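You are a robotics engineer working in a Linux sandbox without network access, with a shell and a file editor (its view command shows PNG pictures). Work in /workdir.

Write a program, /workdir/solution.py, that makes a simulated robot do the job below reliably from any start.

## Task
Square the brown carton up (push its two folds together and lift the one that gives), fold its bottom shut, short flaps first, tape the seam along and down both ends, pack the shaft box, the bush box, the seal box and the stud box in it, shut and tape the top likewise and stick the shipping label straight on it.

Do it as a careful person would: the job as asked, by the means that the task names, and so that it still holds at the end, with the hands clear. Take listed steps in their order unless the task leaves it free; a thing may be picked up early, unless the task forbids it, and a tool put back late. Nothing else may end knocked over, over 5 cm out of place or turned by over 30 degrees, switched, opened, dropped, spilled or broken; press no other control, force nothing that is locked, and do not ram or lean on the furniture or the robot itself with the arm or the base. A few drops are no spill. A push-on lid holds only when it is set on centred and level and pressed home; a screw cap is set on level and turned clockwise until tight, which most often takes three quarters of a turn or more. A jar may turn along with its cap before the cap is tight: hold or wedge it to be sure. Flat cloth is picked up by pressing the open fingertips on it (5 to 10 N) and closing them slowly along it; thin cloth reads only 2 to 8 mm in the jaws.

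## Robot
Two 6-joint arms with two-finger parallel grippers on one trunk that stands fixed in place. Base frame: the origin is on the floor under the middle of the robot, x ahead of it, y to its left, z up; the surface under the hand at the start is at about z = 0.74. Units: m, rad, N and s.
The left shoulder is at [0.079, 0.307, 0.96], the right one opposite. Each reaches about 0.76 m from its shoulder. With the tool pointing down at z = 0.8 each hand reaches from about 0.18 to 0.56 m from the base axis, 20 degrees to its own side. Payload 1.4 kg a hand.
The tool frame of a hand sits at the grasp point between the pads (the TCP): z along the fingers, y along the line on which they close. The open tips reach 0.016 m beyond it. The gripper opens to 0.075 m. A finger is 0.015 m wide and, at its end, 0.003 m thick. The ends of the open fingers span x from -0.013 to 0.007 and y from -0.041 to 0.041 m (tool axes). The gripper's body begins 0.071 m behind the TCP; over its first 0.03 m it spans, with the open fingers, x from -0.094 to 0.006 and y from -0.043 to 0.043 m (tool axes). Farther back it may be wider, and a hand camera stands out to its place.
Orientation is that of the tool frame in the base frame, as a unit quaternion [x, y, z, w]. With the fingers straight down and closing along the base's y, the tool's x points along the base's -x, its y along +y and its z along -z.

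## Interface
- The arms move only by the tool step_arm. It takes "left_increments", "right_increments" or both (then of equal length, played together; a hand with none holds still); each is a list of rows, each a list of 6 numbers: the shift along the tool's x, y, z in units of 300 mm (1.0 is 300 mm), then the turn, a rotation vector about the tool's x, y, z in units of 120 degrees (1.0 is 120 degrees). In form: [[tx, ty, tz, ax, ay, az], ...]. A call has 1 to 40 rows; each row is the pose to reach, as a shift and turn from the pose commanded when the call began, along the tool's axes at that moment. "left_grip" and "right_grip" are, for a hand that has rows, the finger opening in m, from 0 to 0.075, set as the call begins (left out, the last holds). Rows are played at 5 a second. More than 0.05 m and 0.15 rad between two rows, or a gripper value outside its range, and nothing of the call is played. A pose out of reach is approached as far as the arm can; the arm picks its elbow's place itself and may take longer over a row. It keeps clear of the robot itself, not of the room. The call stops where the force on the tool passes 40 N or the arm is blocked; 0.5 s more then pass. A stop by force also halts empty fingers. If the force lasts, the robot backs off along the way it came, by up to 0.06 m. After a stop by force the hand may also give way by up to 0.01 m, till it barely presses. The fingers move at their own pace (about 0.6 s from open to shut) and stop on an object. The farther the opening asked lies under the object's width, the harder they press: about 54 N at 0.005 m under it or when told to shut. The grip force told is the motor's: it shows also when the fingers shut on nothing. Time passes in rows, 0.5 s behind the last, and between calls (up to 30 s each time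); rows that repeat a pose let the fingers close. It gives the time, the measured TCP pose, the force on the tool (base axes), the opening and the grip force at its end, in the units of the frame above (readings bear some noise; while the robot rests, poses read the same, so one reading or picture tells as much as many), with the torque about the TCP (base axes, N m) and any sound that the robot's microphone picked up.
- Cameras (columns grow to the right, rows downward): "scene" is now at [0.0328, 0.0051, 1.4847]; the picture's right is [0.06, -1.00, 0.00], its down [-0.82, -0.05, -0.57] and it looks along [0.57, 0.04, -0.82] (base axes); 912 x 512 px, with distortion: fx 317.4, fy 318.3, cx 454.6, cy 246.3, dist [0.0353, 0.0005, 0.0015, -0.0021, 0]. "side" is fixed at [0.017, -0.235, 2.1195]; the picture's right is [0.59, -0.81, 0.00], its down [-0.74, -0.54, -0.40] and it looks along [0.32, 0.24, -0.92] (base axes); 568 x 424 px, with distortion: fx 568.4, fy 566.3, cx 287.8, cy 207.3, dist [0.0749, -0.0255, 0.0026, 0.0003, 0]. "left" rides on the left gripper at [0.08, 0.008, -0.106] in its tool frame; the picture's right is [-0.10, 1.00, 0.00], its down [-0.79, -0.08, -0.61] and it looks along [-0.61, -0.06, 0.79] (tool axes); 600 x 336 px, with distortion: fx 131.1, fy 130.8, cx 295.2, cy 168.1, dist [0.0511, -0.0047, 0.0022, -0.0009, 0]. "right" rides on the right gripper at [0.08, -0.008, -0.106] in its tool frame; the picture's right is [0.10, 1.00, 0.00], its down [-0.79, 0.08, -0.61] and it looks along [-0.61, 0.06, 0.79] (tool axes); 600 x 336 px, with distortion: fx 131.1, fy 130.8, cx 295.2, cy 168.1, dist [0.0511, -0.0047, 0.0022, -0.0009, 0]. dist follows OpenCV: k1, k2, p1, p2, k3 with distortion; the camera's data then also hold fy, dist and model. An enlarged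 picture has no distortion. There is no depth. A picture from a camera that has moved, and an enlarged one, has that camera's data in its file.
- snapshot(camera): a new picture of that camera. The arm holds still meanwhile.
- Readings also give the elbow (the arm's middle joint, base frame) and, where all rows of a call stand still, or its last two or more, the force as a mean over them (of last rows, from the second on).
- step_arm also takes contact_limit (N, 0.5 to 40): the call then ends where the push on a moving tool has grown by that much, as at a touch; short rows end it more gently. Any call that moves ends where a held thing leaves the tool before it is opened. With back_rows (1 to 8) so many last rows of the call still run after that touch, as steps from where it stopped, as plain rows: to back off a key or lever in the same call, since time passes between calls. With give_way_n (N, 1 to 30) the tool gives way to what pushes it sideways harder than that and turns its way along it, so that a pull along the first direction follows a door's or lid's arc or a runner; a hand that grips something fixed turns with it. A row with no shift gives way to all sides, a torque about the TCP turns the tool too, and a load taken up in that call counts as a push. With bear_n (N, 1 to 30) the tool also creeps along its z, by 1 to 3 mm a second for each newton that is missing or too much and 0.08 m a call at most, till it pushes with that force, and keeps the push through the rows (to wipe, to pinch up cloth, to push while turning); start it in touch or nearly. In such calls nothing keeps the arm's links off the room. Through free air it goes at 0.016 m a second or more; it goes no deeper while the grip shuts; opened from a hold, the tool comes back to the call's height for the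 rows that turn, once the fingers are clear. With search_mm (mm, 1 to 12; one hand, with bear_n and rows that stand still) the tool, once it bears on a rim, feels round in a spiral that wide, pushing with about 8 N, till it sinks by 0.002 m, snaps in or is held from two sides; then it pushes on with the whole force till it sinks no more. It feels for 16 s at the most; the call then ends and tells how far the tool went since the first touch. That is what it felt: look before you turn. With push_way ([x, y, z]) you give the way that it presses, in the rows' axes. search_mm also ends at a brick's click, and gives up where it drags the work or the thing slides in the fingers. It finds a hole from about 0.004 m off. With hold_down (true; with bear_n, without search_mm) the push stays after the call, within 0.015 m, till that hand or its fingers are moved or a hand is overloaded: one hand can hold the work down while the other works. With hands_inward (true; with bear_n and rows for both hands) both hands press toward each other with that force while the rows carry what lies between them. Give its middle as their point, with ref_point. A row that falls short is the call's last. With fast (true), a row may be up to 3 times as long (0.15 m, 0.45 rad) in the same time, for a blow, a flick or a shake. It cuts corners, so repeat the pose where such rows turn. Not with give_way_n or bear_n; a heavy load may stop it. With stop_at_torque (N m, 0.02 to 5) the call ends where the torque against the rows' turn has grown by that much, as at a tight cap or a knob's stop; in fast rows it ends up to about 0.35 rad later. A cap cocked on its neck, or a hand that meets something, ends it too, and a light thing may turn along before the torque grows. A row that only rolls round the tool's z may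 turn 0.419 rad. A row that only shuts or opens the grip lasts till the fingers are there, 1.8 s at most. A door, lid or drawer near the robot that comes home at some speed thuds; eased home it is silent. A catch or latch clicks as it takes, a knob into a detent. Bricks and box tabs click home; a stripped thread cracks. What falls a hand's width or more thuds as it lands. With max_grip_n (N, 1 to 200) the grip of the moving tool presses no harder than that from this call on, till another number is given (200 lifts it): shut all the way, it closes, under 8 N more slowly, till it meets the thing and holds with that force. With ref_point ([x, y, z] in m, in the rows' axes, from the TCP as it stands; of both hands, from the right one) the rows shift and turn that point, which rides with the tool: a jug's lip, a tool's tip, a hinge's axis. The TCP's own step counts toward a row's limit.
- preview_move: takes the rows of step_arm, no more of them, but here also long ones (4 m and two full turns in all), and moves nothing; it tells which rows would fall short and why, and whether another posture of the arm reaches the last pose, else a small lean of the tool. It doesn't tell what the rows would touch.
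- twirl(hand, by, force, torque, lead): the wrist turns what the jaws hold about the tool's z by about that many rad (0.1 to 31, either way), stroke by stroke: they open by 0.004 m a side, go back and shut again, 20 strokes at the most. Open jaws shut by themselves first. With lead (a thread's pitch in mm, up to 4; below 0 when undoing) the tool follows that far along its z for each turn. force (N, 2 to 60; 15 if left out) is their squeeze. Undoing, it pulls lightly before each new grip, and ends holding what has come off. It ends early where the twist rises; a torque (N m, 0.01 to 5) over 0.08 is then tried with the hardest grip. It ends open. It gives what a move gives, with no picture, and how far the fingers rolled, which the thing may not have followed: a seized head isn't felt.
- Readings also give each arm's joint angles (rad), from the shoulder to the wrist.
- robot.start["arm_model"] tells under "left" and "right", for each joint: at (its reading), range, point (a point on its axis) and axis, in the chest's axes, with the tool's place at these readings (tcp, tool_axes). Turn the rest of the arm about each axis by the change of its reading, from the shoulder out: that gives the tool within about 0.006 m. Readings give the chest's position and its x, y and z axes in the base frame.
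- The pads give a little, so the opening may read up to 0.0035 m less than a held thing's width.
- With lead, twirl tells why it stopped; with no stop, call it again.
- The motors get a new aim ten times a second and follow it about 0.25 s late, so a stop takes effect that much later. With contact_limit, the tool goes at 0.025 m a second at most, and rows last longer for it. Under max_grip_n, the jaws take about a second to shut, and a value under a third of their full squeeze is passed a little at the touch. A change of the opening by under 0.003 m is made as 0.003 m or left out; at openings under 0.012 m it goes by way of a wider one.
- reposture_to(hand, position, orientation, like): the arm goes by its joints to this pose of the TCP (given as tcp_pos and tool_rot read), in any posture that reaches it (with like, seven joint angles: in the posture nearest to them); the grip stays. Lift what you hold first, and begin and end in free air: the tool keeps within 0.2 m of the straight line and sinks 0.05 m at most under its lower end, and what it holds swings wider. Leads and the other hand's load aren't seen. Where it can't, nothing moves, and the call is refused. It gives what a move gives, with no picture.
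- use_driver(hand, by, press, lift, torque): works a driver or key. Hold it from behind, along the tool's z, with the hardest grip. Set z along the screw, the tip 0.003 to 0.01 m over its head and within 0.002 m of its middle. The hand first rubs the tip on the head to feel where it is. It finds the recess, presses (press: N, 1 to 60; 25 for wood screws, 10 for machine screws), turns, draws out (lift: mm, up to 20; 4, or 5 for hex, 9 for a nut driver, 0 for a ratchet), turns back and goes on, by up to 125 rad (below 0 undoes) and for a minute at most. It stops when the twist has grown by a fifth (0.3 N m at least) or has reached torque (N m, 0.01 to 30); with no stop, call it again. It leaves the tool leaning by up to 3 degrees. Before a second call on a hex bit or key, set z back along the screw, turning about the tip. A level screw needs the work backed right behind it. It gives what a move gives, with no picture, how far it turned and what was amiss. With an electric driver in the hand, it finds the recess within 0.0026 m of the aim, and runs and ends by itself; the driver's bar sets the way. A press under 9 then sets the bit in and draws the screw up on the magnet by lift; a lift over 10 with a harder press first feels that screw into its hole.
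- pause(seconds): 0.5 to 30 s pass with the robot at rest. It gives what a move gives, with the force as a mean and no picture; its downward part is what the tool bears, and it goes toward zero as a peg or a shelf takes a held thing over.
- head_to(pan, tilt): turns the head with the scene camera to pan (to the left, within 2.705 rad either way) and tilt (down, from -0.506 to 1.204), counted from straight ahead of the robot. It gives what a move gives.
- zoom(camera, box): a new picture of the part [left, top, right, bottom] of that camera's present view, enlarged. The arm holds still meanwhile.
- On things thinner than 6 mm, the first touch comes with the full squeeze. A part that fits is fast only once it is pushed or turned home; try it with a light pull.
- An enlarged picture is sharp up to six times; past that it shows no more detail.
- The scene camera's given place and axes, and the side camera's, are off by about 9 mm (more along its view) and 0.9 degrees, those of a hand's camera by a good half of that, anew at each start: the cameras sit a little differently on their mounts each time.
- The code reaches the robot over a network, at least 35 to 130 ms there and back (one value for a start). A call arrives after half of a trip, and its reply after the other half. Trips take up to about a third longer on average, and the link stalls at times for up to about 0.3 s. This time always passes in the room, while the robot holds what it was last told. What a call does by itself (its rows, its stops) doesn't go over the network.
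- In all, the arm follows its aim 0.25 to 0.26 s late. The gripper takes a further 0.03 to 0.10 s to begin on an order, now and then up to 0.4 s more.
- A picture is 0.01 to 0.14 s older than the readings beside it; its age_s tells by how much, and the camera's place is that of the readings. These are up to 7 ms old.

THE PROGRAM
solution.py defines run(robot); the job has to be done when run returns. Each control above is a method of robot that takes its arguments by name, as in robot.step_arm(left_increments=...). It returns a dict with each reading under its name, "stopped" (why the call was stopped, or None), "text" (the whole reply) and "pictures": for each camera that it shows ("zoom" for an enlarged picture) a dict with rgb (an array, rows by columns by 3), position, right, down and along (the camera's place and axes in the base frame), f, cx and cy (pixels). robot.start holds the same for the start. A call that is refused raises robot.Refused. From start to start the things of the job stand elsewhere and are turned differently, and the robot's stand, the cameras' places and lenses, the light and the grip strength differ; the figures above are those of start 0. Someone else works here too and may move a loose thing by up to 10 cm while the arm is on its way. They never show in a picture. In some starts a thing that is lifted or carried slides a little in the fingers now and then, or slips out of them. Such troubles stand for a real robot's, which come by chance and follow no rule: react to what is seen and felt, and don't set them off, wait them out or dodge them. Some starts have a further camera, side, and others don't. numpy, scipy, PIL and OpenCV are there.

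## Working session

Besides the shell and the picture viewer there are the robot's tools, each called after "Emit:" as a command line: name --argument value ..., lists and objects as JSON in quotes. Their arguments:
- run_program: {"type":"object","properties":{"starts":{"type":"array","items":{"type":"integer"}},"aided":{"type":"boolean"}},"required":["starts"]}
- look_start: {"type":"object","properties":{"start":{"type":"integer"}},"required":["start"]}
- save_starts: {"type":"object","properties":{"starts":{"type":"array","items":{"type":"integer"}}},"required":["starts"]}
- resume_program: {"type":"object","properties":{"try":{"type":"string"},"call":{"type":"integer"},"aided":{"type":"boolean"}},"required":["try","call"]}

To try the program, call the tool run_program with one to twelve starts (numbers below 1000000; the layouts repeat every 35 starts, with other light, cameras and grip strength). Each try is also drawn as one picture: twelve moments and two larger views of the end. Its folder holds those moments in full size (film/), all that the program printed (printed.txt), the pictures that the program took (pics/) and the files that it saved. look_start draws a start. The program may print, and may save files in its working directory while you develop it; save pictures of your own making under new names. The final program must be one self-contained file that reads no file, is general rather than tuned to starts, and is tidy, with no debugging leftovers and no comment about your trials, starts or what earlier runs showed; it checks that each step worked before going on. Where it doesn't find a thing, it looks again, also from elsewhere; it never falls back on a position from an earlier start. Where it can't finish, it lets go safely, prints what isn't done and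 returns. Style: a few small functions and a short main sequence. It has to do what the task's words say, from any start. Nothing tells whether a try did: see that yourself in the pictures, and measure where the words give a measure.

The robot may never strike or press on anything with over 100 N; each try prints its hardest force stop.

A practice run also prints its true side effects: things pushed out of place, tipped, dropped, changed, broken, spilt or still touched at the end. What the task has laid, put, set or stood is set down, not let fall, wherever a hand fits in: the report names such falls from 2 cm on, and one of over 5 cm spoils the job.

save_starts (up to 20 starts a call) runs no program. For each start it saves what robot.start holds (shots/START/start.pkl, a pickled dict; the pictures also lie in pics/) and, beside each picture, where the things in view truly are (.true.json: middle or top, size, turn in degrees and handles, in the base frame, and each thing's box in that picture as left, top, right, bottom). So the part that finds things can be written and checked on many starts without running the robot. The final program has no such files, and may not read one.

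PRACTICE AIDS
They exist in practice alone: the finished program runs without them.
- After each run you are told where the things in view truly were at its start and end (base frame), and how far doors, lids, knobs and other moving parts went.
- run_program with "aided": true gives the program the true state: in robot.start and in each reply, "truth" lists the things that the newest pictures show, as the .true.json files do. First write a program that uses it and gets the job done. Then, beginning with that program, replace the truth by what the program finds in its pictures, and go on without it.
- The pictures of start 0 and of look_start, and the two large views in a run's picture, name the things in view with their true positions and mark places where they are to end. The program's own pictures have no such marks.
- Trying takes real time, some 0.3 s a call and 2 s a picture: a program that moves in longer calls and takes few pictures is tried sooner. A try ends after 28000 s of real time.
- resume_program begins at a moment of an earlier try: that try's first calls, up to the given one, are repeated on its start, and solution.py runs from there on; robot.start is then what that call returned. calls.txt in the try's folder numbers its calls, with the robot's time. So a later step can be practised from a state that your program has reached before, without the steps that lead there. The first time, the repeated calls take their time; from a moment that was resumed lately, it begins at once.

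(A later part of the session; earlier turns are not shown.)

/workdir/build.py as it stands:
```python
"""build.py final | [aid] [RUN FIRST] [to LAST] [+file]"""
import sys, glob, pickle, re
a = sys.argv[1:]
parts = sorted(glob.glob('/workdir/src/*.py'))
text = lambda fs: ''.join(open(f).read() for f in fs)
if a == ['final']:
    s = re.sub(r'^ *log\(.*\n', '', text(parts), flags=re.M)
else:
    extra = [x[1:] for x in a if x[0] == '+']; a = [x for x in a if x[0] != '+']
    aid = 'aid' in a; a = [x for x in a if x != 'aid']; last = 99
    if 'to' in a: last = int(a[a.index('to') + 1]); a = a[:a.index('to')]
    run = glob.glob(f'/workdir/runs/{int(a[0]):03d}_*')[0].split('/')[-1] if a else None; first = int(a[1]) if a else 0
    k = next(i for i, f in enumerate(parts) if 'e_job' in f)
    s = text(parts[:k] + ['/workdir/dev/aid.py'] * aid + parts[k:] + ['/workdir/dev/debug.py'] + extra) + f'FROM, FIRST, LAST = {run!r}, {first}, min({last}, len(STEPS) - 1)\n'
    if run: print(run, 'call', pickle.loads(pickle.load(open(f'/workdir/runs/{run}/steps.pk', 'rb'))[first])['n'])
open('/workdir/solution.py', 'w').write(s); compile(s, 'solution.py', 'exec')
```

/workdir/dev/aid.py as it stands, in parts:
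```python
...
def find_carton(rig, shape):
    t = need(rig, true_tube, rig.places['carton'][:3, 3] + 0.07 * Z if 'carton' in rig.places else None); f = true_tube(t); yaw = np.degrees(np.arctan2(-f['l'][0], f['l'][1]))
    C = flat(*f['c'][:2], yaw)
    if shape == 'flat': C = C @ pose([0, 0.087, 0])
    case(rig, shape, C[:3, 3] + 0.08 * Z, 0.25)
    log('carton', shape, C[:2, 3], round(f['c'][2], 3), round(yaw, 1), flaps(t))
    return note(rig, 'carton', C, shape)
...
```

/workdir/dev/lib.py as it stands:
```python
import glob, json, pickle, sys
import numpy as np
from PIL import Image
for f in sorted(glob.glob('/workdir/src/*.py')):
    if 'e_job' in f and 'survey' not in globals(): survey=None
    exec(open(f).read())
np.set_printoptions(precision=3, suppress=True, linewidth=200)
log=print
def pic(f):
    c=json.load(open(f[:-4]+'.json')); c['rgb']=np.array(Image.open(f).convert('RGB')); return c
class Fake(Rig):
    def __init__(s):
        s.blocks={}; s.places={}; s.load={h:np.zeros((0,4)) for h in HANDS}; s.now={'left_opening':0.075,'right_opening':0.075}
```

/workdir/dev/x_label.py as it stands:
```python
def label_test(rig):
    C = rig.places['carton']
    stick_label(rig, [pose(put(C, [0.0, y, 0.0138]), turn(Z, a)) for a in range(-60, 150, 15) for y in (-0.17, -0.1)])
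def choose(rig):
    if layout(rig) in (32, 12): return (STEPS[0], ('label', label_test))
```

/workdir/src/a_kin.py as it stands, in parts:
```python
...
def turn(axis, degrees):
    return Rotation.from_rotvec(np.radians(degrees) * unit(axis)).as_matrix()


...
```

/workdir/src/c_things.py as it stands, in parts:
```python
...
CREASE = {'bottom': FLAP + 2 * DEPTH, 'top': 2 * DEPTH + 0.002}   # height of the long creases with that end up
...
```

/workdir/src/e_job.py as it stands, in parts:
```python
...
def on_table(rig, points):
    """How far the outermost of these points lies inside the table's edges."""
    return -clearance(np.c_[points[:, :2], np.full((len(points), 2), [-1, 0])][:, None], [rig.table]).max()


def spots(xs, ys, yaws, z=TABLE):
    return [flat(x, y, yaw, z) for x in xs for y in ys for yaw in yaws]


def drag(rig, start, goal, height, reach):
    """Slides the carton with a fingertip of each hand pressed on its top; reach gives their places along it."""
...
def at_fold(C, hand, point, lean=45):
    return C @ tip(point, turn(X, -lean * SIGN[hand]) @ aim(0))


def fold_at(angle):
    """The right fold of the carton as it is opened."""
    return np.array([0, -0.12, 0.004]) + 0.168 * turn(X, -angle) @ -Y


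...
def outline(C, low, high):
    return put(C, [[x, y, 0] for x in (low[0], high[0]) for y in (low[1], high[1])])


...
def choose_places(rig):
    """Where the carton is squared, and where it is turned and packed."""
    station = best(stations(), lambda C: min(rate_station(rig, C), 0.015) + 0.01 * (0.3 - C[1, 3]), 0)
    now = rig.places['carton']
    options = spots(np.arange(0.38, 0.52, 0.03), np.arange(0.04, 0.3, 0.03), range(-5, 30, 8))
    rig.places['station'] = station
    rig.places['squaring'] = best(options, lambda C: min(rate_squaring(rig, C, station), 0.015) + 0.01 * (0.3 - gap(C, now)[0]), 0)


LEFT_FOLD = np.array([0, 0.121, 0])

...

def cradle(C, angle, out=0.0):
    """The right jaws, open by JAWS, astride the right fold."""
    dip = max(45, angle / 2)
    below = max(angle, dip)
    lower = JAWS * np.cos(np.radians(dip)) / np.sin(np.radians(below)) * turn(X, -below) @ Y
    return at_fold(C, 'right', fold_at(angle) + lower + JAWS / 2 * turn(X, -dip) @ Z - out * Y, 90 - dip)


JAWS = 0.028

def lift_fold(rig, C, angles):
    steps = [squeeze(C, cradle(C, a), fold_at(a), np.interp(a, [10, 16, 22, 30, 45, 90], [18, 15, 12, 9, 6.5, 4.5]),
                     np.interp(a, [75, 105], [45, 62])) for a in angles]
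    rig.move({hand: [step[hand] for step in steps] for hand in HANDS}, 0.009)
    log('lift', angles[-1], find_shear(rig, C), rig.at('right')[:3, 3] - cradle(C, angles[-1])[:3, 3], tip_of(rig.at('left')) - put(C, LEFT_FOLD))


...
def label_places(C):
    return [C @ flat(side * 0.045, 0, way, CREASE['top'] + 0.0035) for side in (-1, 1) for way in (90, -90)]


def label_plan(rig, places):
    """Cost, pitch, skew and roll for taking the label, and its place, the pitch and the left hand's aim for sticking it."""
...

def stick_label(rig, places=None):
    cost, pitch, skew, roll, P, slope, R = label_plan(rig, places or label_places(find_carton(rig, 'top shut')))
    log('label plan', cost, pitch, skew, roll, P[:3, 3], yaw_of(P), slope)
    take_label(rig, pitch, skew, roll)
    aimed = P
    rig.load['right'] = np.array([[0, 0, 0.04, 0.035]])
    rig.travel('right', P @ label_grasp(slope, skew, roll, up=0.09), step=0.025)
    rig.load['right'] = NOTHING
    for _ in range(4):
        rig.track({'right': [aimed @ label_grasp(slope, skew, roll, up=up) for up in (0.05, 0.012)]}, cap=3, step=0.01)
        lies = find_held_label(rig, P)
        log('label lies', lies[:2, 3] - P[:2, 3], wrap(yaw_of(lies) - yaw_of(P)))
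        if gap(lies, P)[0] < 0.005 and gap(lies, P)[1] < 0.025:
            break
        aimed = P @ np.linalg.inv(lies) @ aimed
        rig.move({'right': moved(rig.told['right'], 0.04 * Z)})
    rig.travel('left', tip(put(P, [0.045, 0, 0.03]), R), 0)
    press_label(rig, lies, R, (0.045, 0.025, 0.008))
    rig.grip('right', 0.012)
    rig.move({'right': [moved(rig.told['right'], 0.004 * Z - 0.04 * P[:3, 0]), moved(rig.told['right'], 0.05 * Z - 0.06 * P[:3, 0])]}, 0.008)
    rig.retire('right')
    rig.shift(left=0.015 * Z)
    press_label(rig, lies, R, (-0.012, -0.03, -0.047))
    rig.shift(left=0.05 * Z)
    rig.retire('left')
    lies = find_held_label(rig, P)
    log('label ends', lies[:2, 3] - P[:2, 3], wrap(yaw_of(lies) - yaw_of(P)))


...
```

```bash
cd /workdir && python3 - <<'EOF'
s=open('src/e_job.py').read()
a=s.index('def cradle('); b=s.index('def lift_fold(')
s=s[:a]+'''def cradle(C, angle, out=0.0):
    """The right jaws, open by JAWS, astride the right fold."""
    below = max(angle, 45)
    lower = JAWS * np.sqrt(0.5) / np.sin(np.radians(below)) * turn(X, -below) @ Y
    return at_fold(C, 'right', fold_at(angle) + lower + JAWS / 2 * turn(X, -45) @ Z - out * Y)


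'''+s[b:]
s=s.replace("LEFT_FOLD = np.array([0, 0.121, 0])","LEFT_FOLD, JAWS = np.array([0, 0.121, 0]), 0.028")
s=s.replace("options = spots(np.arange(0.38, 0.52, 0.03), np.arange(0.04, 0.3, 0.03), range(-5, 30, 8))","options = spots(np.arange(0.38, 0.49, 0.02), np.arange(0, 0.22, 0.03), range(-1, 24, 6))")
open('src/e_job.py','w').write(s)
EOF
python3 /tmp/t1.py; python3 dev/plan.py
```

```text
0 station (0.42,0.12,15) 0.0039197732082553866 near 0.2560000000000001
   0.0129 (0.38,0.18,17) [0.044 0.027 0.028 0.044 0.031 0.067 0.025 0.013]
   0.0121 (0.40,0.15,11) [0.049 0.026 0.026 0.063 0.057 0.086 0.058 0.012]
   0.0115 (0.38,0.15,11) [0.05  0.021 0.016 0.071 0.073 0.074 0.038 0.012]
   0.0102 (0.42,0.15,11) [0.048 0.022 0.025 0.051 0.037 0.067 0.078 0.01 ]
13 station (0.45,0.06,9) 0.007867412157066114 near 0.3080000000000002
   0.0102 (0.42,0.15,11) [0.048 0.036 0.032 0.051 0.037 0.11  0.026 0.01 ]
   0.0099 (0.40,0.00,-1) [0.045 0.013 0.017 0.075 0.083 0.011 0.027 0.01 ]
   0.009 (0.40,0.12,5) [0.049 0.02  0.015 0.081 0.088 0.101 0.02  0.009]
   0.0071 (0.42,0.12,5) [0.048 0.013 0.007 0.074 0.074 0.117 0.04  0.01 ]
23 station (0.39,0.03,-1) 0.0036985846038393375 near 0.27249600000000007
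   0.0045 (0.38,0.15,17) [0.044 0.01  0.005 0.049 0.052 0.067 0.009 0.005]
   0.0045 (0.38,0.18,17) [0.044 0.035 0.034 0.044 0.031 0.067 0.009 0.005]
   0.0045 (0.40,0.15,17) [0.047 0.014 0.009 0.034 0.031 0.084 0.029 0.005]
   -1.0001 (0.40,0.18,5) [ 0.039  0.012  0.006  0.085  0.06   0.101  0.055 -1.   ]
34 station (0.42,0.12,12) 0.0039197732082552755 near 0.22000000000000008
   0.0043 (0.38,0.18,17) [0.044 0.022 0.017 0.044 0.031 0.067 0.061 0.004]
   -1.0004 (0.38,0.18,5) [ 0.043  0.018  0.012  0.086  0.075  0.083  0.088 -1.   ]
   -1.0013 (0.40,0.21,-1) [ 0.007  0.046  0.041  0.093  0.06   0.106  0.115 -1.001]
   -1.0054 (0.40,0.18,-1) [ 0.02   0.019  0.014  0.09   0.077  0.106  0.115 -1.005]
1 station (0.45,0.00,0) 0.010514214340237405 near 0.32000000000000023
   0.01 (0.44,0.03,5) [0.046 0.032 0.03  0.053 0.08  0.139 0.048 0.01 ]
   0.01 (0.46,0.03,5) [0.046 0.022 0.019 0.045 0.072 0.136 0.068 0.01 ]
   0.0099 (0.50,0.00,-1) [0.045 0.024 0.019 0.045 0.062 0.114 0.115 0.01 ]
   0.0098 (0.40,0.00,-1) [0.045 0.046 0.044 0.075 0.083 0.106 0.015 0.01 ]
0 carton (0.42,0.20,22) gun (0.50,-0.16,14) feeder (0.46,-0.35,-29) lean 0 turn (0.45,0.02,-50) park (0.40,-0.48,165) station (0.42,0.12,15) 0.004 sq (0.38,0.18,17) 0.013 tape (0.45,-0.03,55) (0.45,-0.03,45) 5.4s
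1 carton (0.46,0.05,-2) gun (0.53,-0.33,7) feeder (0.57,-0.51,14) lean 0 turn (0.41,-0.14,-60) park (0.37,-0.57,75) station (0.45,0.00,0) 0.011 sq (0.46,0.03,5) 0.01 tape (0.51,-0.03,55) (0.51,0.03,55) 5.5s
3 carton (0.43,0.15,12) gun (0.47,-0.23,4) feeder (0.50,-0.45,-7) lean 0 turn (0.43,-0.04,-40) park (0.34,-0.63,105) station (0.45,0.00,0) 0.011 sq (0.42,0.15,11) 0.01 tape (0.48,-0.03,55) (0.48,0.03,55) 6.0s
6 carton (0.36,0.22,-14) gun (0.46,-0.20,8) feeder (0.33,-0.38,22) lean 0 turn (0.31,0.10,-50) park (0.37,-0.54,180) station (0.48,0.03,4) 0.011 sq (0.44,0.03,5) 0.01 tape (0.42,-0.03,55) (0.45,-0.03,45) 6.2s
10 carton (0.51,0.15,0) gun (0.53,-0.25,2) feeder (0.49,-0.41,0) lean 0 turn (0.46,-0.04,-50) park (0.37,-0.63,75) station (0.48,0.03,4) 0.011 sq (0.46,0.12,5) 0.006 tape (0.51,-0.03,55) (0.51,0.03,55) 5.7s
11 carton (0.36,0.13,32) gun (0.49,-0.28,5) feeder (0.36,-0.46,15) lean 0 turn (0.43,-0.04,-50) park (0.37,-0.63,180) station (0.45,0.00,0) 0.011 sq (0.38,0.15,11) 0.01 tape (0.42,-0.03,55) (0.45,-0.03,45) 6.5s
13 carton (0.51,0.20,-12) gun (0.59,-0.17,-4) feeder (0.58,-0.35,23) lean 15 turn (0.41,0.02,-40) park (0.37,-0.51,75) station (0.45,0.06,9) 0.008 sq (0.42,0.15,11) 0.01 tape (0.51,-0.03,55) (0.51,0.03,55) 5.3s
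14 carton (0.44,0.19,-27) gun (0.44,-0.16,-6) feeder (0.32,-0.36,9) lean 0 turn (0.35,0.08,-40) park (0.37,-0.54,180) station (0.48,0.03,4) 0.011 sq (0.44,0.03,5) 0.01 tape (0.42,-0.03,55) (0.45,-0.03,45) 5.9s
15 carton (0.41,0.25,0) gun (0.43,-0.15,2) feeder (0.39,-0.31,0) lean 0 turn (0.36,0.06,-40) park (0.40,-0.48,180) station (0.39,0.12,17) 0.004 sq (0.38,0.18,17) 0.013 tape (0.42,-0.03,55) (0.48,0.03,55) 5.8s
23 carton (0.54,0.22,2) gun (0.58,-0.15,-3) feeder (0.52,-0.32,-12) lean 15 turn (0.50,0.02,-30) park (0.43,-0.48,180) station (0.39,0.03,-1) 0.004 sq (0.40,0.15,17) 0.005 tape (0.48,-0.03,55) (0.48,0.03,55) 4.9s
34 carton (0.52,0.25,2) gun (0.39,-0.15,0) feeder (0.49,-0.32,28) lean 0 turn (0.47,0.05,-30) park (0.43,-0.48,180) station (0.42,0.12,12) 0.004 sq (0.38,0.18,17) 0.004 tape (0.42,-0.03,55) (0.48,0.03,55) 5.2s
```

```bash
cd /workdir && python3 - <<'EOF'
s=open('src/e_job.py').read()
s=s.replace('''def stick_label(rig, places=None):
    cost, pitch, skew, roll, P, slope, R = label_plan(rig, places or label_places(find_carton(rig, 'top shut')))
''','''def face_label(rig):
    """Turns the carton so that the label can be brought to it at a low pitch."""
    C = find_carton(rig, 'top shut')
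    if label_plan(rig, label_places(C))[0] > 50:
        goals = [T for T in spots([0.45], [0.06], (0, 25, 90)) if on_table(rig, outline(T, [-0.09, -0.125], [0.09, 0.125])) > 0]
        drag(rig, C, min(goals, key=lambda T: label_plan(rig, label_places(T))[0]), CREASE['top'] + 0.003, (0.08, -0.08))
        C = find_carton(rig, 'top shut')
    return C


def stick_label(rig, places=None):
    cost, pitch, skew, roll, P, slope, R = label_plan(rig, places or label_places(face_label(rig)))
''')
open('src/e_job.py','w').write(s)
EOF
python3 build.py aid +dev/x_label.py
```

```text
(no output)
```

Emit:
run_program --starts '[1,15,11,3,32,12]' --aided true

```text
start 1: the program ran to its end; ended at 300 s after 117 calls; force stops 0; side effects: none; picture: runs/069_start1/film.png
truly, at the start (base frame, m): shaft box middle [0.628, 0.256, 0.765], turned 17.0 degrees; brown carton inside top [0.418, 0.046, 0.828], turned -92.0 degrees; bush box middle [0.725, 0.146, 0.757], turned -41.0 degrees; seal box middle [0.431, 0.351, 0.753], turned 72.0 degrees; stud box middle [0.412, 0.238, 0.754], turned 120.0 degrees; shipping label middle [0.54, -0.516, 0.815], turned -76.0 degrees; brown carton back bottom flap middle [0.363, -0.122, 0.752], turned to 0.0 degrees (shut 90.0, open 0.0); brown carton back wall middle [0.457, -0.125, 0.752], turned to 178.0 degrees (shut 90.0, open 0.0); brown carton left bottom flap middle [0.374, 0.083, 0.749], turned to 0.0 degrees (shut 90.0, open 0.0); brown carton front bottom flap middle [0.369, 0.048, 0.742], turned to 0.0 degrees (shut 90.0, open 0.0); brown carton left wall middle [0.464, 0.08, 0.749], turned to 2.0 degrees (shut 90.0, open 0.0); brown carton back top flap middle [0.55, -0.128, 0.752], turned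 to 0.0 degrees (shut 90.0, open 0.0); brown carton left top flap middle [0.553, 0.077, 0.749], turned to 0.0 degrees (shut 90.0, open 0.0); brown carton front top flap middle [0.556, 0.042, 0.742], turned to 0.0 degrees (shut 90.0, open 0.0); red tape gun middle [0.53, -0.33, 0.769], turned 7.0 degrees
truly, at the end (base frame, m): brown carton middle [0.361, 0.052, 0.876], turned -93.0 degrees; shaft box middle [0.55, 0.35, 0.765], turned -91.0 degrees; brown carton inside top [0.447, 0.048, 0.921], turned -93.0 degrees; bush box middle [0.725, 0.146, 0.757], turned -41.0 degrees; seal box middle [0.431, 0.351, 0.753], turned 72.0 degrees; stud box middle [0.348, 0.319, 0.754], turned 89.0 degrees; shipping label middle [0.54, -0.516, 0.815], turned -76.0 degrees; brown carton left bottom flap middle [0.452, 0.127, 0.921], turned to 93.3 degrees (shut 90.0, open 0.0); brown carton left wall middle [0.454, 0.17, 0.876], turned to 90.3 degrees (shut 90.0, open 0.0); brown carton back bottom flap middle [0.535, 0.045, 0.97], turned to -1.5 degrees (shut 90.0, open 0.0); brown carton front bottom flap middle [0.36, 0.052, 0.97], turned to -1.5 degrees (shut 90.0, open 0.0); brown carton back wall middle [0.534, 0.045, 0.876], turned to 89.7 degrees (shut 90.0, open 0.0); brown carton left top flap middle [0.454, 0.169, 0.787], turned to 1.3 degrees (shut 90.0, open 0.0); brown carton right bottom flap middle [0.443, -0.03, 0.925], turned to 87.6 degrees (shut 90.0, open 0.0); brown carton back top flap middle [0.533, 0.045, 0.783], turned to 1.2 degrees (shut 90.0, open 0.0); brown carton front top flap middle [0.361, 0.052, 0.783], turned to -0.4 degrees (shut 90.0, open 0.0)
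truly, parts that move: brown carton back bottom flap turns from 90 (shut) to 0 (open) degrees: 0 at the start, -1.5 to 0.4 on the way, -1.5 at the end; brown carton back wall turns from 90 (shut) to 0 (open) degrees: 178 at the start, 45 to 178 on the way, 89.7 at the end; brown carton left bottom flap turns from 90 (shut) to 0 (open) degrees: 0 at the start, -0.3 to 152.7 on the way, 93.3 at the end; brown carton front bottom flap turns from 90 (shut) to 0 (open) degrees: 0 at the start, -1.5 to 1.1 on the way, -1.5 at the end; brown carton left wall turns from 90 (shut) to 0 (open) degrees: 2 at the start, 2 to 135 on the way, 90.3 at the end; brown carton back top flap turns from 90 (shut) to 0 (open) degrees: 0 at the start, 0 to 1.2 on the way, 1.2 at the end; brown carton left top flap turns from 90 (shut) to 0 (open) degrees: 0 at the start, 0 to 2 on the way, 1.3 at the end; brown carton front top flap turns from 90 (shut) to 0 (open) degrees: 0 at the start, -0.4 to 0 on the way, -0.4 at the end

start 15: the program ran to its end; ended at 148 s after 65 calls; force stops 0; side effects: spares carton right is still touched; spares carton left is still touched; picture: runs/069_start15/film.png
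truly, at the start (base frame, m): shaft box middle [0.595, 0.473, 0.765], turned -133.0 degrees; brown carton inside top [0.365, 0.245, 0.828], turned -90.0 degrees; bush box middle [0.411, 0.516, 0.757], turned -74.0 degrees; seal box middle [0.301, 0.45, 0.753], turned -110.0 degrees; stud box middle [0.303, 0.558, 0.754], turned -137.0 degrees; shipping label middle [0.365, -0.31, 0.815], turned -90.0 degrees; brown carton back bottom flap middle [0.316, 0.075, 0.752], turned to 0.0 degrees (shut 90.0, open 0.0); brown carton left bottom flap middle [0.32, 0.28, 0.749], turned to 0.0 degrees (shut 90.0, open 0.0); brown carton back wall middle [0.41, 0.075, 0.752], turned to 178.0 degrees (shut 90.0, open 0.0); brown carton front bottom flap middle [0.316, 0.245, 0.742], turned to 0.0 degrees (shut 90.0, open 0.0); brown carton left wall middle [0.41, 0.28, 0.749], turned to 2.0 degrees (shut 90.0, open 0.0); red tape gun middle [0.429, -0.151, 0.769], turned 2.0 degrees; brown carton left top flap middle [0.5, 0.28, 0.749], turned to 0.0 degrees (shut 90.0, open 0.0); brown carton back top flap middle [0.504, 0.075, 0.752], turned to 0.0 degrees (shut 90.0, open 0.0); brown carton front top flap middle [0.504, 0.245, 0.742], turned to 0.0 degrees (shut 90.0, open 0.0); label feeder middle [0.391, -0.31, 0.777], turned -90.0 degrees
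truly, at the end (base frame, m): brown carton middle [0.38, 0.19, 0.754], turned -73.0 degrees; shaft box middle [0.595, 0.473, 0.765], turned -133.0 degrees; brown carton inside top [0.34, 0.169, 0.84], turned -73.0 degrees; bush box middle [0.412, 0.516, 0.757], turned -74.0 degrees; seal box middle [0.3, 0.454, 0.753], turned -110.0 degrees; stud box middle [0.303, 0.558, 0.754], turned -137.0 degrees; shipping label middle [0.365, -0.31, 0.815], turned -90.0 degrees; brown carton left wall middle [0.328, 0.357, 0.832], turned to 135.0 degrees (shut 90.0, open 0.0); brown carton right wall middle [0.4, 0.127, 0.81], turned to 135.0 degrees (shut 90.0, open 0.0); brown carton left bottom flap middle [0.242, 0.33, 0.832], turned to 0.0 degrees (shut 90.0, open 0.0); brown carton back wall middle [0.348, 0.293, 0.888], turned to 45.0 degrees (shut 90.0, open 0.0); brown carton left top flap middle [0.414, 0.384, 0.832], turned to 0.1 degrees (shut 90.0, open 0.0); brown carton right bottom flap middle [0.314, 0.1, 0.81], turned to 0.0 degrees (shut 90.0, open 0.0); brown carton right top flap middle [0.486, 0.153, 0.81], turned to 0.1 degrees (shut 90.0, open 0.0); brown carton back bottom flap middle [0.258, 0.265, 0.888], turned to 0.3 degrees (shut 90.0, open 0.0); brown carton back top flap middle [0.438, 0.321, 0.888], turned to 0.1 degrees (shut 90.0, open 0.0)
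truly, parts that move: brown carton back bottom flap turns from 90 (shut) to 0 (open) degrees: 0 at the start, 0 to 0.3 on the way, 0.3 at the end; brown carton left bottom flap turns from 90 (shut) to 0 (open) degrees: 0 at the start, 0 to 0 on the way, 0 at the end; brown carton back wall turns from 90 (shut) to 0 (open) degrees: 178 at the start, 45 to 178 on the way, 45 at the end; brown carton front bottom flap turns from 90 (shut) to 0 (open) degrees: 0 at the start, 0 to 0.4 on the way, 0.4 at the end; brown carton left wall turns from 90 (shut) to 0 (open) degrees: 2 at the start, 2 to 135 on the way, 135 at the end; brown carton left top flap turns from 90 (shut) to 0 (open) degrees: 0 at the start, 0 to 0.1 on the way, 0.1 at the end; brown carton back top flap turns from 90 (shut) to 0 (open) degrees: 0 at the start, 0 to 0.1 on the way, 0.1 at the end; brown carton front top flap turns from 90 (shut) to 0 (open) degrees: 0 at the start, 0 to 1.2 on the way, 1.2 at the end

start 11: the program ran to its end; ended at 283 s after 112 calls; force stops 0; side effects: none; picture: runs/069_start11/film.png
truly, at the start (base frame, m): brown carton middle [0.363, 0.133, 0.742], turned -58.0 degrees; shaft box middle [0.6, 0.187, 0.765], turned 116.0 degrees; brown carton inside top [0.325, 0.109, 0.828], turned -58.0 degrees; bush box middle [0.647, 0.368, 0.757], turned 72.0 degrees; seal box middle [0.29, 0.354, 0.753], turned 21.0 degrees; stud box middle [0.392, 0.362, 0.754], turned -43.0 degrees; shipping label middle [0.335, -0.469, 0.815], turned -75.0 degrees; brown carton back bottom flap middle [0.374, -0.061, 0.752], turned to 0.0 degrees (shut 90.0, open 0.0); brown carton left top flap middle [0.421, 0.211, 0.749], turned to 0.0 degrees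 (shut 90.0, open 0.0); brown carton front bottom flap middle [0.284, 0.083, 0.742], turned to 0.0 degrees (shut 90.0, open 0.0); brown carton left wall middle [0.345, 0.163, 0.749], turned to 2.0 degrees (shut 90.0, open 0.0); brown carton left bottom flap middle [0.268, 0.115, 0.749], turned to 0.0 degrees (shut 90.0, open 0.0); brown carton front top flap middle [0.443, 0.183, 0.742], turned to 0.0 degrees (shut 90.0, open 0.0); brown carton back wall middle [0.453, -0.011, 0.752], turned to 178.0 degrees (shut 90.0, open 0.0); brown carton back top flap middle [0.533, 0.039, 0.752], turned to 0.0 degrees (shut 90.0, open 0.0); red tape gun middle [0.494, -0.277, 0.769], turned 5.0 degrees
truly, at the end (base frame, m): brown carton middle [0.361, 0.04, 0.876], turned -91.0 degrees; shaft box middle [0.548, 0.324, 0.765], turned 90.0 degrees; brown carton inside top [0.448, 0.039, 0.921], turned -91.0 degrees; bush box middle [0.647, 0.368, 0.757], turned 72.0 degrees; seal box middle [0.299, 0.425, 0.753], turned 0.0 degrees; stud box middle [0.403, 0.437, 0.754], turned 9.0 degrees; shipping label middle [0.335, -0.469, 0.815], turned -75.0 degrees; brown carton left bottom flap middle [0.449, 0.119, 0.923], turned to 89.7 degrees (shut 90.0, open 0.0); brown carton left wall middle [0.449, 0.162, 0.876], turned to 90.7 degrees (shut 90.0, open 0.0); brown carton back bottom flap middle [0.534, 0.041, 0.97], turned to 0.3 degrees (shut 90.0, open 0.0); brown carton front bottom flap middle [0.361, 0.04, 0.97], turned to 0.8 degrees (shut 90.0, open 0.0); brown carton back wall middle [0.535, 0.041, 0.876], turned to 89.3 degrees (shut 90.0, open 0.0); brown carton left top flap middle [0.449, 0.161, 0.787], turned to 1.2 degrees (shut 90.0, open 0.0); brown carton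 right bottom flap middle [0.446, -0.038, 0.924], turned to 89.6 degrees (shut 90.0, open 0.0); brown carton back top flap middle [0.534, 0.041, 0.783], turned to 0.3 degrees (shut 90.0, open 0.0); brown carton front top flap middle [0.361, 0.04, 0.783], turned to -0.2 degrees (shut 90.0, open 0.0)
truly, parts that move: brown carton back bottom flap turns from 90 (shut) to 0 (open) degrees: 0 at the start, 0 to 0.4 on the way, 0.3 at the end; brown carton left top flap turns from 90 (shut) to 0 (open) degrees: 0 at the start, 0 to 3.9 on the way, 1.2 at the end; brown carton front bottom flap turns from 90 (shut) to 0 (open) degrees: 0 at the start, 0 to 0.8 on the way, 0.8 at the end; brown carton left wall turns from 90 (shut) to 0 (open) degrees: 2 at the start, 2 to 135 on the way, 90.7 at the end; brown carton left bottom flap turns from 90 (shut) to 0 (open) degrees: 0 at the start, -0.1 to 147 on the way, 89.7 at the end; brown carton front top flap turns from 90 (shut) to 0 (open) degrees: 0 at the start, -0.2 to 0.1 on the way, -0.2 at the end; brown carton back wall turns from 90 (shut) to 0 (open) degrees: 178 at the start, 45 to 178 on the way, 89.3 at the end; brown carton back top flap turns from 90 (shut) to 0 (open) degrees: 0 at the start, -1.3 to 0.3 on the way, 0.3 at the end

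start 3: the program ran to its end; ended at 188 s after 96 calls; force stops 0; side effects: none; picture: runs/069_start3/film.png
truly, at the start (base frame, m): brown carton middle [0.436, 0.145, 0.742], turned -78.0 degrees; shaft box middle [0.618, 0.419, 0.765], turned 118.0 degrees; brown carton inside top [0.392, 0.136, 0.828], turned -78.0 degrees; bush box middle [0.628, 0.264, 0.757], turned 91.0 degrees; seal box middle [0.397, 0.472, 0.753], turned -53.0 degrees; stud box middle [0.478, 0.339, 0.754], turned -141.0 degrees; shipping label middle [0.476, -0.45, 0.815], turned -97.0 degrees; brown carton back bottom flap middle [0.379, -0.04, 0.752], turned to 0.0 degrees (shut 90.0, open 0.0); brown carton front bottom flap middle [0.344, 0.126, 0.742], turned to 0.0 degrees (shut 90.0, open 0.0); brown carton left bottom flap middle [0.34, 0.161, 0.749], turned to 0.0 degrees (shut 90.0, open 0.0); brown carton back wall middle [0.471, -0.021, 0.752], turned to 178.0 degrees (shut 90.0, open 0.0); brown carton left wall middle [0.428, 0.18, 0.749], turned to 2.0 degrees (shut 90.0, open 0.0); brown carton back top flap middle [0.563, -0.001, 0.752], turned to 0.0 degrees (shut 90.0, open 0.0); red tape gun middle [0.466, -0.233, 0.769], turned 4.0 degrees; brown carton front top flap middle [0.527, 0.165, 0.742], turned to 0.0 degrees (shut 90.0, open 0.0); brown carton left top flap middle [0.516, 0.198, 0.749], turned to 0.0 degrees (shut 90.0, open 0.0)
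truly, at the end (base frame, m): brown carton middle [0.402, 0.129, 0.742], turned -65.0 degrees; shaft box middle [0.618, 0.419, 0.765], turned 118.0 degrees; brown carton inside top [0.362, 0.109, 0.828], turned -65.0 degrees; bush box middle [0.51, 0.286, 0.757], turned 128.0 degrees; seal box middle [0.397, 0.472, 0.753], turned -53.0 degrees; stud box middle [0.524, 0.376, 0.754], turned 121.0 degrees; shipping label middle [0.476, -0.45, 0.815], turned -97.0 degrees; red tape gun middle [0.34, -0.632, 0.769], turned 107.0 degrees; brown carton left wall middle [0.387, 0.16, 0.749], turned to 2.0 degrees (shut 90.0, open 0.0); brown carton left top flap middle [0.469, 0.199, 0.748], turned to 0.3 degrees (shut 90.0, open 0.0); brown carton left bottom flap middle [0.306, 0.122, 0.749], turned to 0.0 degrees (shut 90.0, open 0.0); brown carton front top flap middle [0.487, 0.169, 0.742], turned to 0.0 degrees (shut 90.0, open 0.0); brown carton front bottom flap middle [0.318, 0.088, 0.742], turned to 0.0 degrees (shut 90.0, open 0.0); label feeder middle [0.502, -0.453, 0.777], turned -97.0 degrees; brown carton back wall middle [0.475, -0.025, 0.752], turned to 178.0 degrees (shut 90.0, open 0.0); brown carton back top flap middle [0.56, 0.015, 0.752], turned to 0.0 degrees (shut 90.0, open 0.0)
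truly, parts that move: brown carton back bottom flap turns from 90 (shut) to 0 (open) degrees: 0 at the start, 0 to 0.2 on the way, 0.2 at the end; brown carton front bottom flap turns from 90 (shut) to 0 (open) degrees: 0 at the start, 0 to 0 on the way, 0 at the end; brown carton left bottom flap turns from 90 (shut) to 0 (open) degrees: 0 at the start, 0 to 0 on the way, 0 at the end; brown carton back wall turns from 90 (shut) to 0 (open) degrees: 178 at the start, 178 to 178 on the way, 178 at the end; brown carton left wall turns from 90 (shut) to 0 (open) degrees: 2 at the start, 2 to 2 on the way, 2 at the end; brown carton back top flap turns from 90 (shut) to 0 (open) degrees: 0 at the start, 0 to 0 on the way, 0 at the end; brown carton front top flap turns from 90 (shut) to 0 (open) degrees: 0 at the start, 0 to 0 on the way, 0 at the end; brown carton left top flap turns from 90 (shut) to 0 (open) degrees: 0 at the start, 0 to 0.3 on the way, 0.3 at the end

start 32: the program ran to its end; ended at 12 s after 8 calls; force stops 0; side effects: none; picture: runs/069_start32/film.png
truly, at the start (base frame, m): shaft box middle [0.541, 0.229, 0.765], turned 96.0 degrees; brown carton inside top [0.315, 0.195, 0.828], turned -90.0 degrees; bush box middle [0.572, 0.427, 0.757], turned 75.0 degrees; seal box middle [0.315, 0.433, 0.753], turned -105.0 degrees; stud box middle [0.237, 0.507, 0.754], turned -72.0 degrees; shipping label middle [0.315, -0.36, 0.815], turned -90.0 degrees; brown carton back bottom flap middle [0.266, 0.025, 0.752], turned to 0.0 degrees (shut 90.0, open 0.0); brown carton back wall middle [0.36, 0.025, 0.752], turned to 178.0 degrees (shut 90.0, open 0.0); brown carton back top flap middle [0.454, 0.025, 0.752],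 turned to 0.0 degrees (shut 90.0, open 0.0); brown carton front bottom flap middle [0.266, 0.195, 0.742], turned to 0.0 degrees (shut 90.0, open 0.0); red tape gun middle [0.379, -0.201, 0.769], turned 2.0 degrees; brown carton left bottom flap middle [0.27, 0.23, 0.749], turned to 0.0 degrees (shut 90.0, open 0.0); brown carton left wall middle [0.36, 0.23, 0.749], turned to 2.0 degrees (shut 90.0, open 0.0); brown carton front top flap middle [0.454, 0.195, 0.742], turned to 0.0 degrees (shut 90.0, open 0.0); brown carton left top flap middle [0.45, 0.23, 0.749], turned to 0.0 degrees (shut 90.0, open 0.0); label feeder middle [0.341, -0.36, 0.777], turned -90.0 degrees
truly, at the end (base frame, m): brown carton middle [0.36, 0.195, 0.742], turned -90.0 degrees; shaft box middle [0.541, 0.229, 0.765], turned 96.0 degrees; brown carton inside top [0.315, 0.195, 0.828], turned -90.0 degrees; bush box middle [0.572, 0.427, 0.757], turned 75.0 degrees; seal box middle [0.315, 0.433, 0.753], turned -105.0 degrees; stud box middle [0.237, 0.507, 0.754], turned -72.0 degrees; shipping label middle [0.315, -0.36, 0.815], turned -90.0 degrees; label feeder middle [0.341, -0.36, 0.777], turned -90.0 degrees; red tape gun middle [0.379, -0.201, 0.769], turned 2.0 degrees; brown carton back bottom flap middle [0.266, 0.025, 0.752], turned to 0.0 degrees (shut 90.0, open 0.0); brown carton back wall middle [0.36, 0.025, 0.752], turned to 178.0 degrees (shut 90.0, open 0.0); brown carton right top flap middle [0.45, -0.01, 0.745], turned to -0.0 degrees (shut 90.0, open 0.0)
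truly, parts that move: brown carton back bottom flap turns from 90 (shut) to 0 (open) degrees: 0 at the start, 0 to 0 on the way, 0 at the end; brown carton back wall turns from 90 (shut) to 0 (open) degrees: 178 at the start, 178 to 178 on the way, 178 at the end; brown carton back top flap turns from 90 (shut) to 0 (open) degrees: 0 at the start, 0 to 0 on the way, 0 at the end; brown carton front bottom flap turns from 90 (shut) to 0 (open) degrees: 0 at the start, 0 to 0 on the way, 0 at the end; brown carton left bottom flap turns from 90 (shut) to 0 (open) degrees: 0 at the start, 0 to 0 on the way, 0 at the end; brown carton left wall turns from 90 (shut) to 0 (open) degrees: 2 at the start, 2 to 2 on the way, 2 at the end; brown carton front top flap turns from 90 (shut) to 0 (open) degrees: 0 at the start, 0 to 0 on the way, 0 at the end; brown carton left top flap turns from 90 (shut) to 0 (open) degrees: 0 at the start, 0 to 0 on the way, 0 at the end

start 12: the program ran to its end; ended at 9 s after 7 calls; force stops 0; side effects: none; picture: runs/069_start12/film.png
truly, at the start (base frame, m): brown carton middle [0.311, 0.217, 0.742], turned -80.0 degrees; shaft box middle [0.474, 0.52, 0.765], turned -86.0 degrees; brown carton inside top [0.267, 0.209, 0.828], turned -80.0 degrees; bush box middle [0.369, 0.443, 0.757], turned 36.0 degrees; seal box middle [0.507, 0.32, 0.753], turned 73.0 degrees; stud box middle [0.241, 0.468, 0.754], turned -80.0 degrees; shipping label middle [0.262, -0.372, 0.815], turned -124.0 degrees; brown carton back bottom flap middle [0.249, 0.033, 0.752], turned to 0.0 degrees (shut 90.0, open 0.0); brown carton back wall middle [0.342, 0.05, 0.752], turned to 178.0 degrees (shut 90.0, open 0.0); brown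 carton back top flap middle [0.434, 0.067, 0.752], turned to 0.0 degrees (shut 90.0, open 0.0); brown carton front bottom flap middle [0.219, 0.2, 0.742], turned to 0.0 degrees (shut 90.0, open 0.0); brown carton left bottom flap middle [0.216, 0.235, 0.749], turned to 0.0 degrees (shut 90.0, open 0.0); brown carton left wall middle [0.305, 0.251, 0.749], turned to 2.0 degrees (shut 90.0, open 0.0); brown carton front top flap middle [0.404, 0.234, 0.742], turned to 0.0 degrees (shut 90.0, open 0.0); brown carton left top flap middle [0.393, 0.268, 0.749], turned to 0.0 degrees (shut 90.0, open 0.0); red tape gun middle [0.474, -0.167, 0.769], turned -9.0 degrees
truly, at the end (base frame, m): brown carton middle [0.311, 0.217, 0.742], turned -80.0 degrees; shaft box middle [0.474, 0.52, 0.765], turned -86.0 degrees; brown carton inside top [0.267, 0.209, 0.828], turned -80.0 degrees; bush box middle [0.369, 0.443, 0.757], turned 36.0 degrees; seal box middle [0.507, 0.32, 0.753], turned 73.0 degrees; stud box middle [0.241, 0.468, 0.754], turned -80.0 degrees; shipping label middle [0.262, -0.372, 0.815], turned -124.0 degrees; label feeder middle [0.283, -0.387, 0.777], turned -124.0 degrees; brown carton left wall middle [0.305, 0.251, 0.749], turned to 2.0 degrees (shut 90.0, open 0.0); brown carton left bottom flap middle [0.216, 0.235, 0.749], turned to 0.0 degrees (shut 90.0, open 0.0)
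truly, parts that move: brown carton back bottom flap turns from 90 (shut) to 0 (open) degrees: 0 at the start, 0 to 0 on the way, 0 at the end; brown carton back wall turns from 90 (shut) to 0 (open) degrees: 178 at the start, 178 to 178 on the way, 178 at the end; brown carton back top flap turns from 90 (shut) to 0 (open) degrees: 0 at the start, 0 to 0 on the way, 0 at the end; brown carton front bottom flap turns from 90 (shut) to 0 (open) degrees: 0 at the start, 0 to 0 on the way, 0 at the end; brown carton left bottom flap turns from 90 (shut) to 0 (open) degrees: 0 at the start, 0 to 0 on the way, 0 at the end; brown carton left wall turns from 90 (shut) to 0 (open) degrees: 2 at the start, 2 to 2 on the way, 2 at the end; brown carton front top flap turns from 90 (shut) to 0 (open) degrees: 0 at the start, 0 to 0 on the way, 0 at the end; brown carton left top flap turns from 90 (shut) to 0 (open) degrees: 0 at the start, 0 to 0 on the way, 0 at the end
```

```bash
cd /workdir; for s in 1 15 11 3 32 12; do echo "--- $s"; cat runs/069_start$s/o.txt | cut -c1-220 | grep -v "^shaft box\|^bush box\|^seal box\|^stud box"; done
```

```text
--- 1
== 0 looking over the table: call 0 t 0 cpu 0 real 0
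table 0.3200000000000002 [-0.718  0.57 ] leaflet 0.7560000000000006 -0.17799999999999938 0.23388000000000086
gun [0.53, -0.33, 0.769] 7.0 0
carton flat [0.463 0.047] 0.748 -1.7 bw=178
== 1 readying the tape gun: call 6 t 9 cpu 0 real 36
gun [0.53, -0.33, 0.769] 7.0 0
gun [0.415, -0.136, 0.78] -60.0 2
== 2 clearing the table: call 30 t 53 cpu 2 real 233
carton flat [0.463 0.045] 0.746 -1.7 
== 3 squaring the carton: call 52 t 97 cpu 5 real 418
carton flat [0.463 0.045] 0.746 -1.7 
crack 23 2.0
crack 23 2.0
crack 23 2.0
crack 15 2.0
crack 11 2.0
crack 8 2.0
cracked 2.0
lift 11 2.0 [ 0.003 -0.001  0.001] [-0.002 -0.005  0.003]
  STOP 68 stopped in row 2 (right hand): the held thing left the tool; the commanded pose is now the measured  []
lift 16 2.0 [ 0.004 -0.001  0.007] [-0.001  0.002  0.003]
lift 22 2.0 [-0.001 -0.001  0.003] [-0.001 -0.002  0.003]
lift 30 2.0 [ 0.002 -0.008 -0.002] [-0.001 -0.     0.003]
lift 45 2.0 [ 0.005 -0.019  0.001] [-0.001  0.     0.003]
  STOP 74 stopped in row 5 (right hand): the held thing left the tool; the commanded pose is now the measured  []
carton flat [0.443 0.008] 0.786 -1.7 bw=178
crack 23 2.0
crack 23 3.5
crack 23 9.6
crack 15 16.1
crack 11 22.2
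crack 8 29.5
cracked 4.8
lift 11 8.0 [ 0.002 -0.004  0.002] [-0.003 -0.006  0.005]
lift 16 12.0 [ 0.002 -0.006 -0.   ] [-0.003 -0.005  0.005]
lift 22 18.0 [ 0.003 -0.007 -0.   ] [-0.002 -0.004  0.004]
lift 30 26.2 [ 0.004 -0.009  0.   ] [-0.002 -0.003  0.004]
lift 45 42.9 [ 0.007 -0.009  0.006] [-0.002 -0.001  0.003]
lift 75 75.2 [0.005 0.    0.008] [-0.002 -0.     0.002]
  STOP 95 stopped in row 5 (right hand): the held thing left the tool; the commanded pose is now the measured  []
lift 105 94.4 [ 0.003 -0.029  0.014] [-0.002  0.002  0.003]
lift 120 124.2 [-0.002  0.007  0.002] [-0.002  0.     0.003]
lift 135 135.0 [-0.002 -0.006  0.012] [-0.002  0.001  0.003]
square 93.6
== 4 turning it bottom up: call 100 t 214 cpu 6 real 957
carton lying [0.434 0.013] 0.826 -2.3 bw=86 lw=94 rw=94
turn 1 0.0076278920712794076 {'right': -75, 'left': -60}
== 5 folding the short bottom flaps: call 107 t 234 cpu 6 real 1051
carton bottom open [0.444 0.005] 0.876 -4.9 bw=86 lw=94 rw=94
== 6 folding the long bottom flaps: call 114 t 294 cpu 7 real 1334
carton bottom open [0.447 0.049] 0.876 -3.5 bw=90 lbf=93 lw=90 rbf=88
Traceback (most recent call last):
  File "solution.py", line 1316, in run
    try: step(rig)
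         ~~~~^^^^^
  File "solution.py", line 1277, in <lambda>
    ('folding the long bottom flaps', lambda rig: fold_long_flaps(rig, 'bottom')),
                                                  ~~~~~~~~~~~~~~~^^^^^^^^^^^^^^^
  File "solution.py", line 954, in fold_long_flaps
    C = swing_to(rig, end, taping_place(rig, end))
  File "solution.py", line 941, in swing_to
    rig.travel('left', backed(flap_pinch(C, end), 0.075), 0.07)
    ~~~~~~~~~~^^^^^^^^^^^^^^^^^^^^^^^^^^^^^^^^^^^^^^^^^^^^^^^^^
  File "solution.py", line 361, in travel
    raise Trouble('a place is out of reach')
<run_path>.Trouble: a place is out of reach

--- 15
== 0 looking over the table: call 0 t 0 cpu 0 real 0
table 0.2200000000000001 [-0.562  0.722] leaflet 0.7120000000000005 -0.06999999999999929 0.355080000000001
gun [0.429, -0.151, 0.769] 2.0 0
carton flat [0.41  0.247] 0.748 -0.0 bw=178
== 1 readying the tape gun: call 6 t 9 cpu 0 real 36
gun [0.429, -0.151, 0.769] 2.0 0
gun [0.357, 0.035, 0.779] -43.0 2
== 2 clearing the table: call 30 t 54 cpu 1 real 246
carton flat [0.41  0.247] 0.748 -0.0 bw=178
carton flat [0.375 0.186] 0.748 19.3 bw=178
== 3 squaring the carton: call 38 t 72 cpu 4 real 311
carton flat [0.375 0.186] 0.748 19.3 bw=178
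crack 23 2.0
crack 23 5.3
crack 23 10.0
crack 15 16.6
crack 11 21.9
crack 8 27.5
cracked 3.0
lift 11 13.3 [-0.001  0.008  0.011] [ 0.001 -0.005  0.003]
lift 16 15.7 [-0.     0.005  0.004] [ 0.001 -0.005  0.003]
lift 22 21.6 [0.001 0.004 0.004] [ 0.    -0.004  0.003]
lift 30 29.6 [0.002 0.003 0.004] [-0.    -0.003  0.002]
lift 45 44.5 [0.002 0.002 0.005] [-0.    -0.002  0.001]
lift 75 57.2 [ 0.015 -0.019  0.004] [-0.    -0.002  0.001]
  STOP 59 stopped in row 6 (right hand): the held thing left the tool; the commanded pose is now the measured  []
lift 105 95.5 [ 0.008 -0.019  0.017] [ 0.    -0.001  0.002]
lift 120 123.2 [-0.005  0.013  0.008] [ 0.001 -0.001  0.002]
lift 135 135.0 [-0.002  0.003  0.017] [ 0.001 -0.001  0.002]
  STOP 63 stopped in row 3 (left hand): the arm was blocked (hand on something outside); the commanded pose is []
square 135.0
Traceback (most recent call last):
  File "solution.py", line 1316, in run
    try: step(rig)
         ~~~~^^^^^
  File "solution.py", line 868, in square_up
    raise Trouble('the carton is not square')
<run_path>.Trouble: the carton is not square

--- 11
== 0 looking over the table: call 0 t 0 cpu 0 real 0
table 0.2160000000000001 [-0.698  0.61 ] leaflet 0.7065200000000005 -0.22599999999999942 0.20600000000000096
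gun [0.494, -0.277, 0.769] 5.0 0
carton flat [0.362 0.135] 0.748 31.9 bw=178
== 1 readying the tape gun: call 6 t 9 cpu 0 real 37
gun [0.494, -0.277, 0.769] 5.0 0
gun [0.428, -0.039, 0.78] -50.0 2
== 2 clearing the table: call 30 t 52 cpu 1 real 244
carton flat [0.362 0.135] 0.748 31.9 bw=178
carton flat [0.393 0.147] 0.748 8.6 bw=178
== 3 squaring the carton: call 69 t 123 cpu 6 real 522
carton flat [0.393 0.147] 0.748 8.6 bw=178
crack 23 2.0
crack 23 4.8
crack 23 11.5
crack 15 22.9
crack 11 15.8
crack 8 15.0
cracked 3.9
lift 11 13.1 [0.002 0.002 0.01 ] [-0.002 -0.005  0.003]
lift 16 17.2 [0.003 0.001 0.007] [-0.003 -0.005  0.003]
lift 22 23.6 [0.003 0.002 0.008] [-0.003 -0.004  0.003]
lift 30 31.9 [0.003 0.002 0.008] [-0.003 -0.003  0.002]
lift 45 44.2 [ 0.003 -0.002  0.004] [-0.003 -0.002  0.002]
  STOP 89 stopped in row 8 (right hand): the held thing left the tool; the commanded pose is now the measured  []
lift 75 79.3 [-0.     0.006  0.007] [-0.003 -0.001  0.002]
lift 105 108.6 [-0.005  0.007  0.002] [-0.003 -0.001  0.003]
lift 120 123.4 [-0.006  0.006  0.002] [-0.002 -0.001  0.003]
lift 135 135.0 [-0.006 -0.003  0.012] [-0.002 -0.001  0.003]
square 93.7
== 4 turning it bottom up: call 95 t 198 cpu 6 real 866
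carton lying [0.387 0.148] 0.826 8.6 bw=86 lw=94 rw=94
turn 1 0.0038789480086038664 {'right': -75, 'left': -60}
== 5 folding the short bottom flaps: call 102 t 217 cpu 6 real 953
carton bottom open [0.448 0.001] 0.876 -2.9 bw=88 lw=92 rw=92
== 6 folding the long bottom flaps: call 109 t 277 cpu 7 real 1206
carton bottom open [0.447 0.041] 0.876 -1.6 bw=89 lbf=90 lw=91 rbf=90
Traceback (most recent call last):
  File "solution.py", line 1316, in run
    try: step(rig)
         ~~~~^^^^^
  File "solution.py", line 1277, in <lambda>
    ('folding the long bottom flaps', lambda rig: fold_long_flaps(rig, 'bottom')),
                                                  ~~~~~~~~~~~~~~~^^^^^^^^^^^^^^^
  File "solution.py", line 954, in fold_long_flaps
    C = swing_to(rig, end, taping_place(rig, end))
  File "solution.py", line 941, in swing_to
    rig.travel('left', backed(flap_pinch(C, end), 0.075), 0.07)
    ~~~~~~~~~~^^^^^^^^^^^^^^^^^^^^^^^^^^^^^^^^^^^^^^^^^^^^^^^^^
  File "solution.py", line 361, in travel
    raise Trouble('a place is out of reach')
<run_path>.Trouble: a place is out of reach

--- 3
== 0 looking over the table: call 0 t 0 cpu 0 real 0
table 0.27200000000000013 [-0.658  0.63 ] leaflet 0.7240000000000005 -0.06599999999999928 0.3540000000000011
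gun [0.466, -0.233, 0.769] 4.0 0
carton flat [0.435 0.147] 0.748 12.1 bw=178
== 1 readying the tape gun: call 6 t 8 cpu 1 real 31
gun [0.466, -0.233, 0.769] 4.0 0
gun [0.43, -0.044, 0.78] -39.0 2
  STOP 31 None ['row 5 (row 5: joint 4 at its end (1 is at the shoulder); short by 0.01 m and 0.0 rad)']
== 2 clearing the table: call 31 t 54 cpu 2 real 237
Traceback (most recent call last):
  File "solution.py", line 1316, in run
    try: step(rig)
         ~~~~^^^^^
  File "solution.py", line 1128, in clear_table
    raise Trouble('the boxes could not be moved out of the way')
<run_path>.Trouble: the boxes could not be moved out of the way

--- 32
== 0 looking over the table: call 0 t 0 cpu 0 real 0
table 0.2000000000000001 [-0.566  0.714] leaflet 0.6640000000000005 -0.0819999999999993 0.3420000000000011
gun [0.379, -0.201, 0.769] 2.0 0
carton flat [0.36  0.197] 0.748 -0.0 bw=178
== 1 label: call 6 t 9 cpu 0 real 35
label plan 58.0 40 30 90 [0.36  0.097 0.754] 45.00000000000001 40
  STOP 7 None ["row 9 (row 9: the arm would meet the robot's body; short by 0.015 m and 0.052 rad)"]
Traceback (most recent call last):
  File "solution.py", line 1316, in run
    try: step(rig)
         ~~~~^^^^^
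  File "solution.py", line 1326, in label_test
    stick_label(rig, [pose(put(C, [0.0, y, 0.0138]), turn(Z, a)) for a in range(-60, 150, 15) for y in (-0.17, -0.1)])
    ~~~~~~~~~~~^^^^^^^^^^^^^^^^^^^^^^^^^^^^^^^^^^^^^^^^^^^^^^^^^^^^^^^^^^^^^^^^^^^^^^^^^^^^^^^^^^^^^^^^^^^^^^^^^^^^^^^
  File "solution.py", line 1244, in stick_label
    take_label(rig, pitch, skew, roll)
    ~~~~~~~~~~^^^^^^^^^^^^^^^^^^^^^^^^
  File "solution.py", line 1212, in take_label
    rig.travel('right', backed(T, 0.04), 0.04)
    ~~~~~~~~~~^^^^^^^^^^^^^^^^^^^^^^^^^^^^^^^^
  File "solution.py", line 370, in travel
    raise Trouble('an arm was stopped on its way')
<run_path>.Trouble: an arm was stopped on its way

--- 12
== 0 looking over the table: call 0 t 0 cpu 0 real 0
table 0.18000000000000008 [-0.578  0.71 ] leaflet 0.5720000000000004 -0.0019999999999992246 0.43000000000000116
gun [0.474, -0.167, 0.769] -9.0 0
carton flat [0.311 0.217] 0.746 10.4 
== 1 label: call 6 t 9 cpu 1 real 33
Traceback (most recent call last):
  File "solution.py", line 1316, in run
    try: step(rig)
         ~~~~^^^^^
  File "solution.py", line 1326, in label_test
    stick_label(rig, [pose(put(C, [0.0, y, 0.0138]), turn(Z, a)) for a in range(-60, 150, 15) for y in (-0.17, -0.1)])
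    ~~~~~~~~~~~^^^^^^^^^^^^^^^^^^^^^^^^^^^^^^^^^^^^^^^^^^^^^^^^^^^^^^^^^^^^^^^^^^^^^^^^^^^^^^^^^^^^^^^^^^^^^^^^^^^^^^^
  File "solution.py", line 1242, in stick_label
    cost, pitch, skew, roll, P, slope, R = label_plan(rig, places or label_places(face_label(rig)))
    ^^^^^^^^^^^^^^^^^^^^^^^^^^^^^^^^^^^^
ValueError: not enough values to unpack (expected 7, got 1)
```

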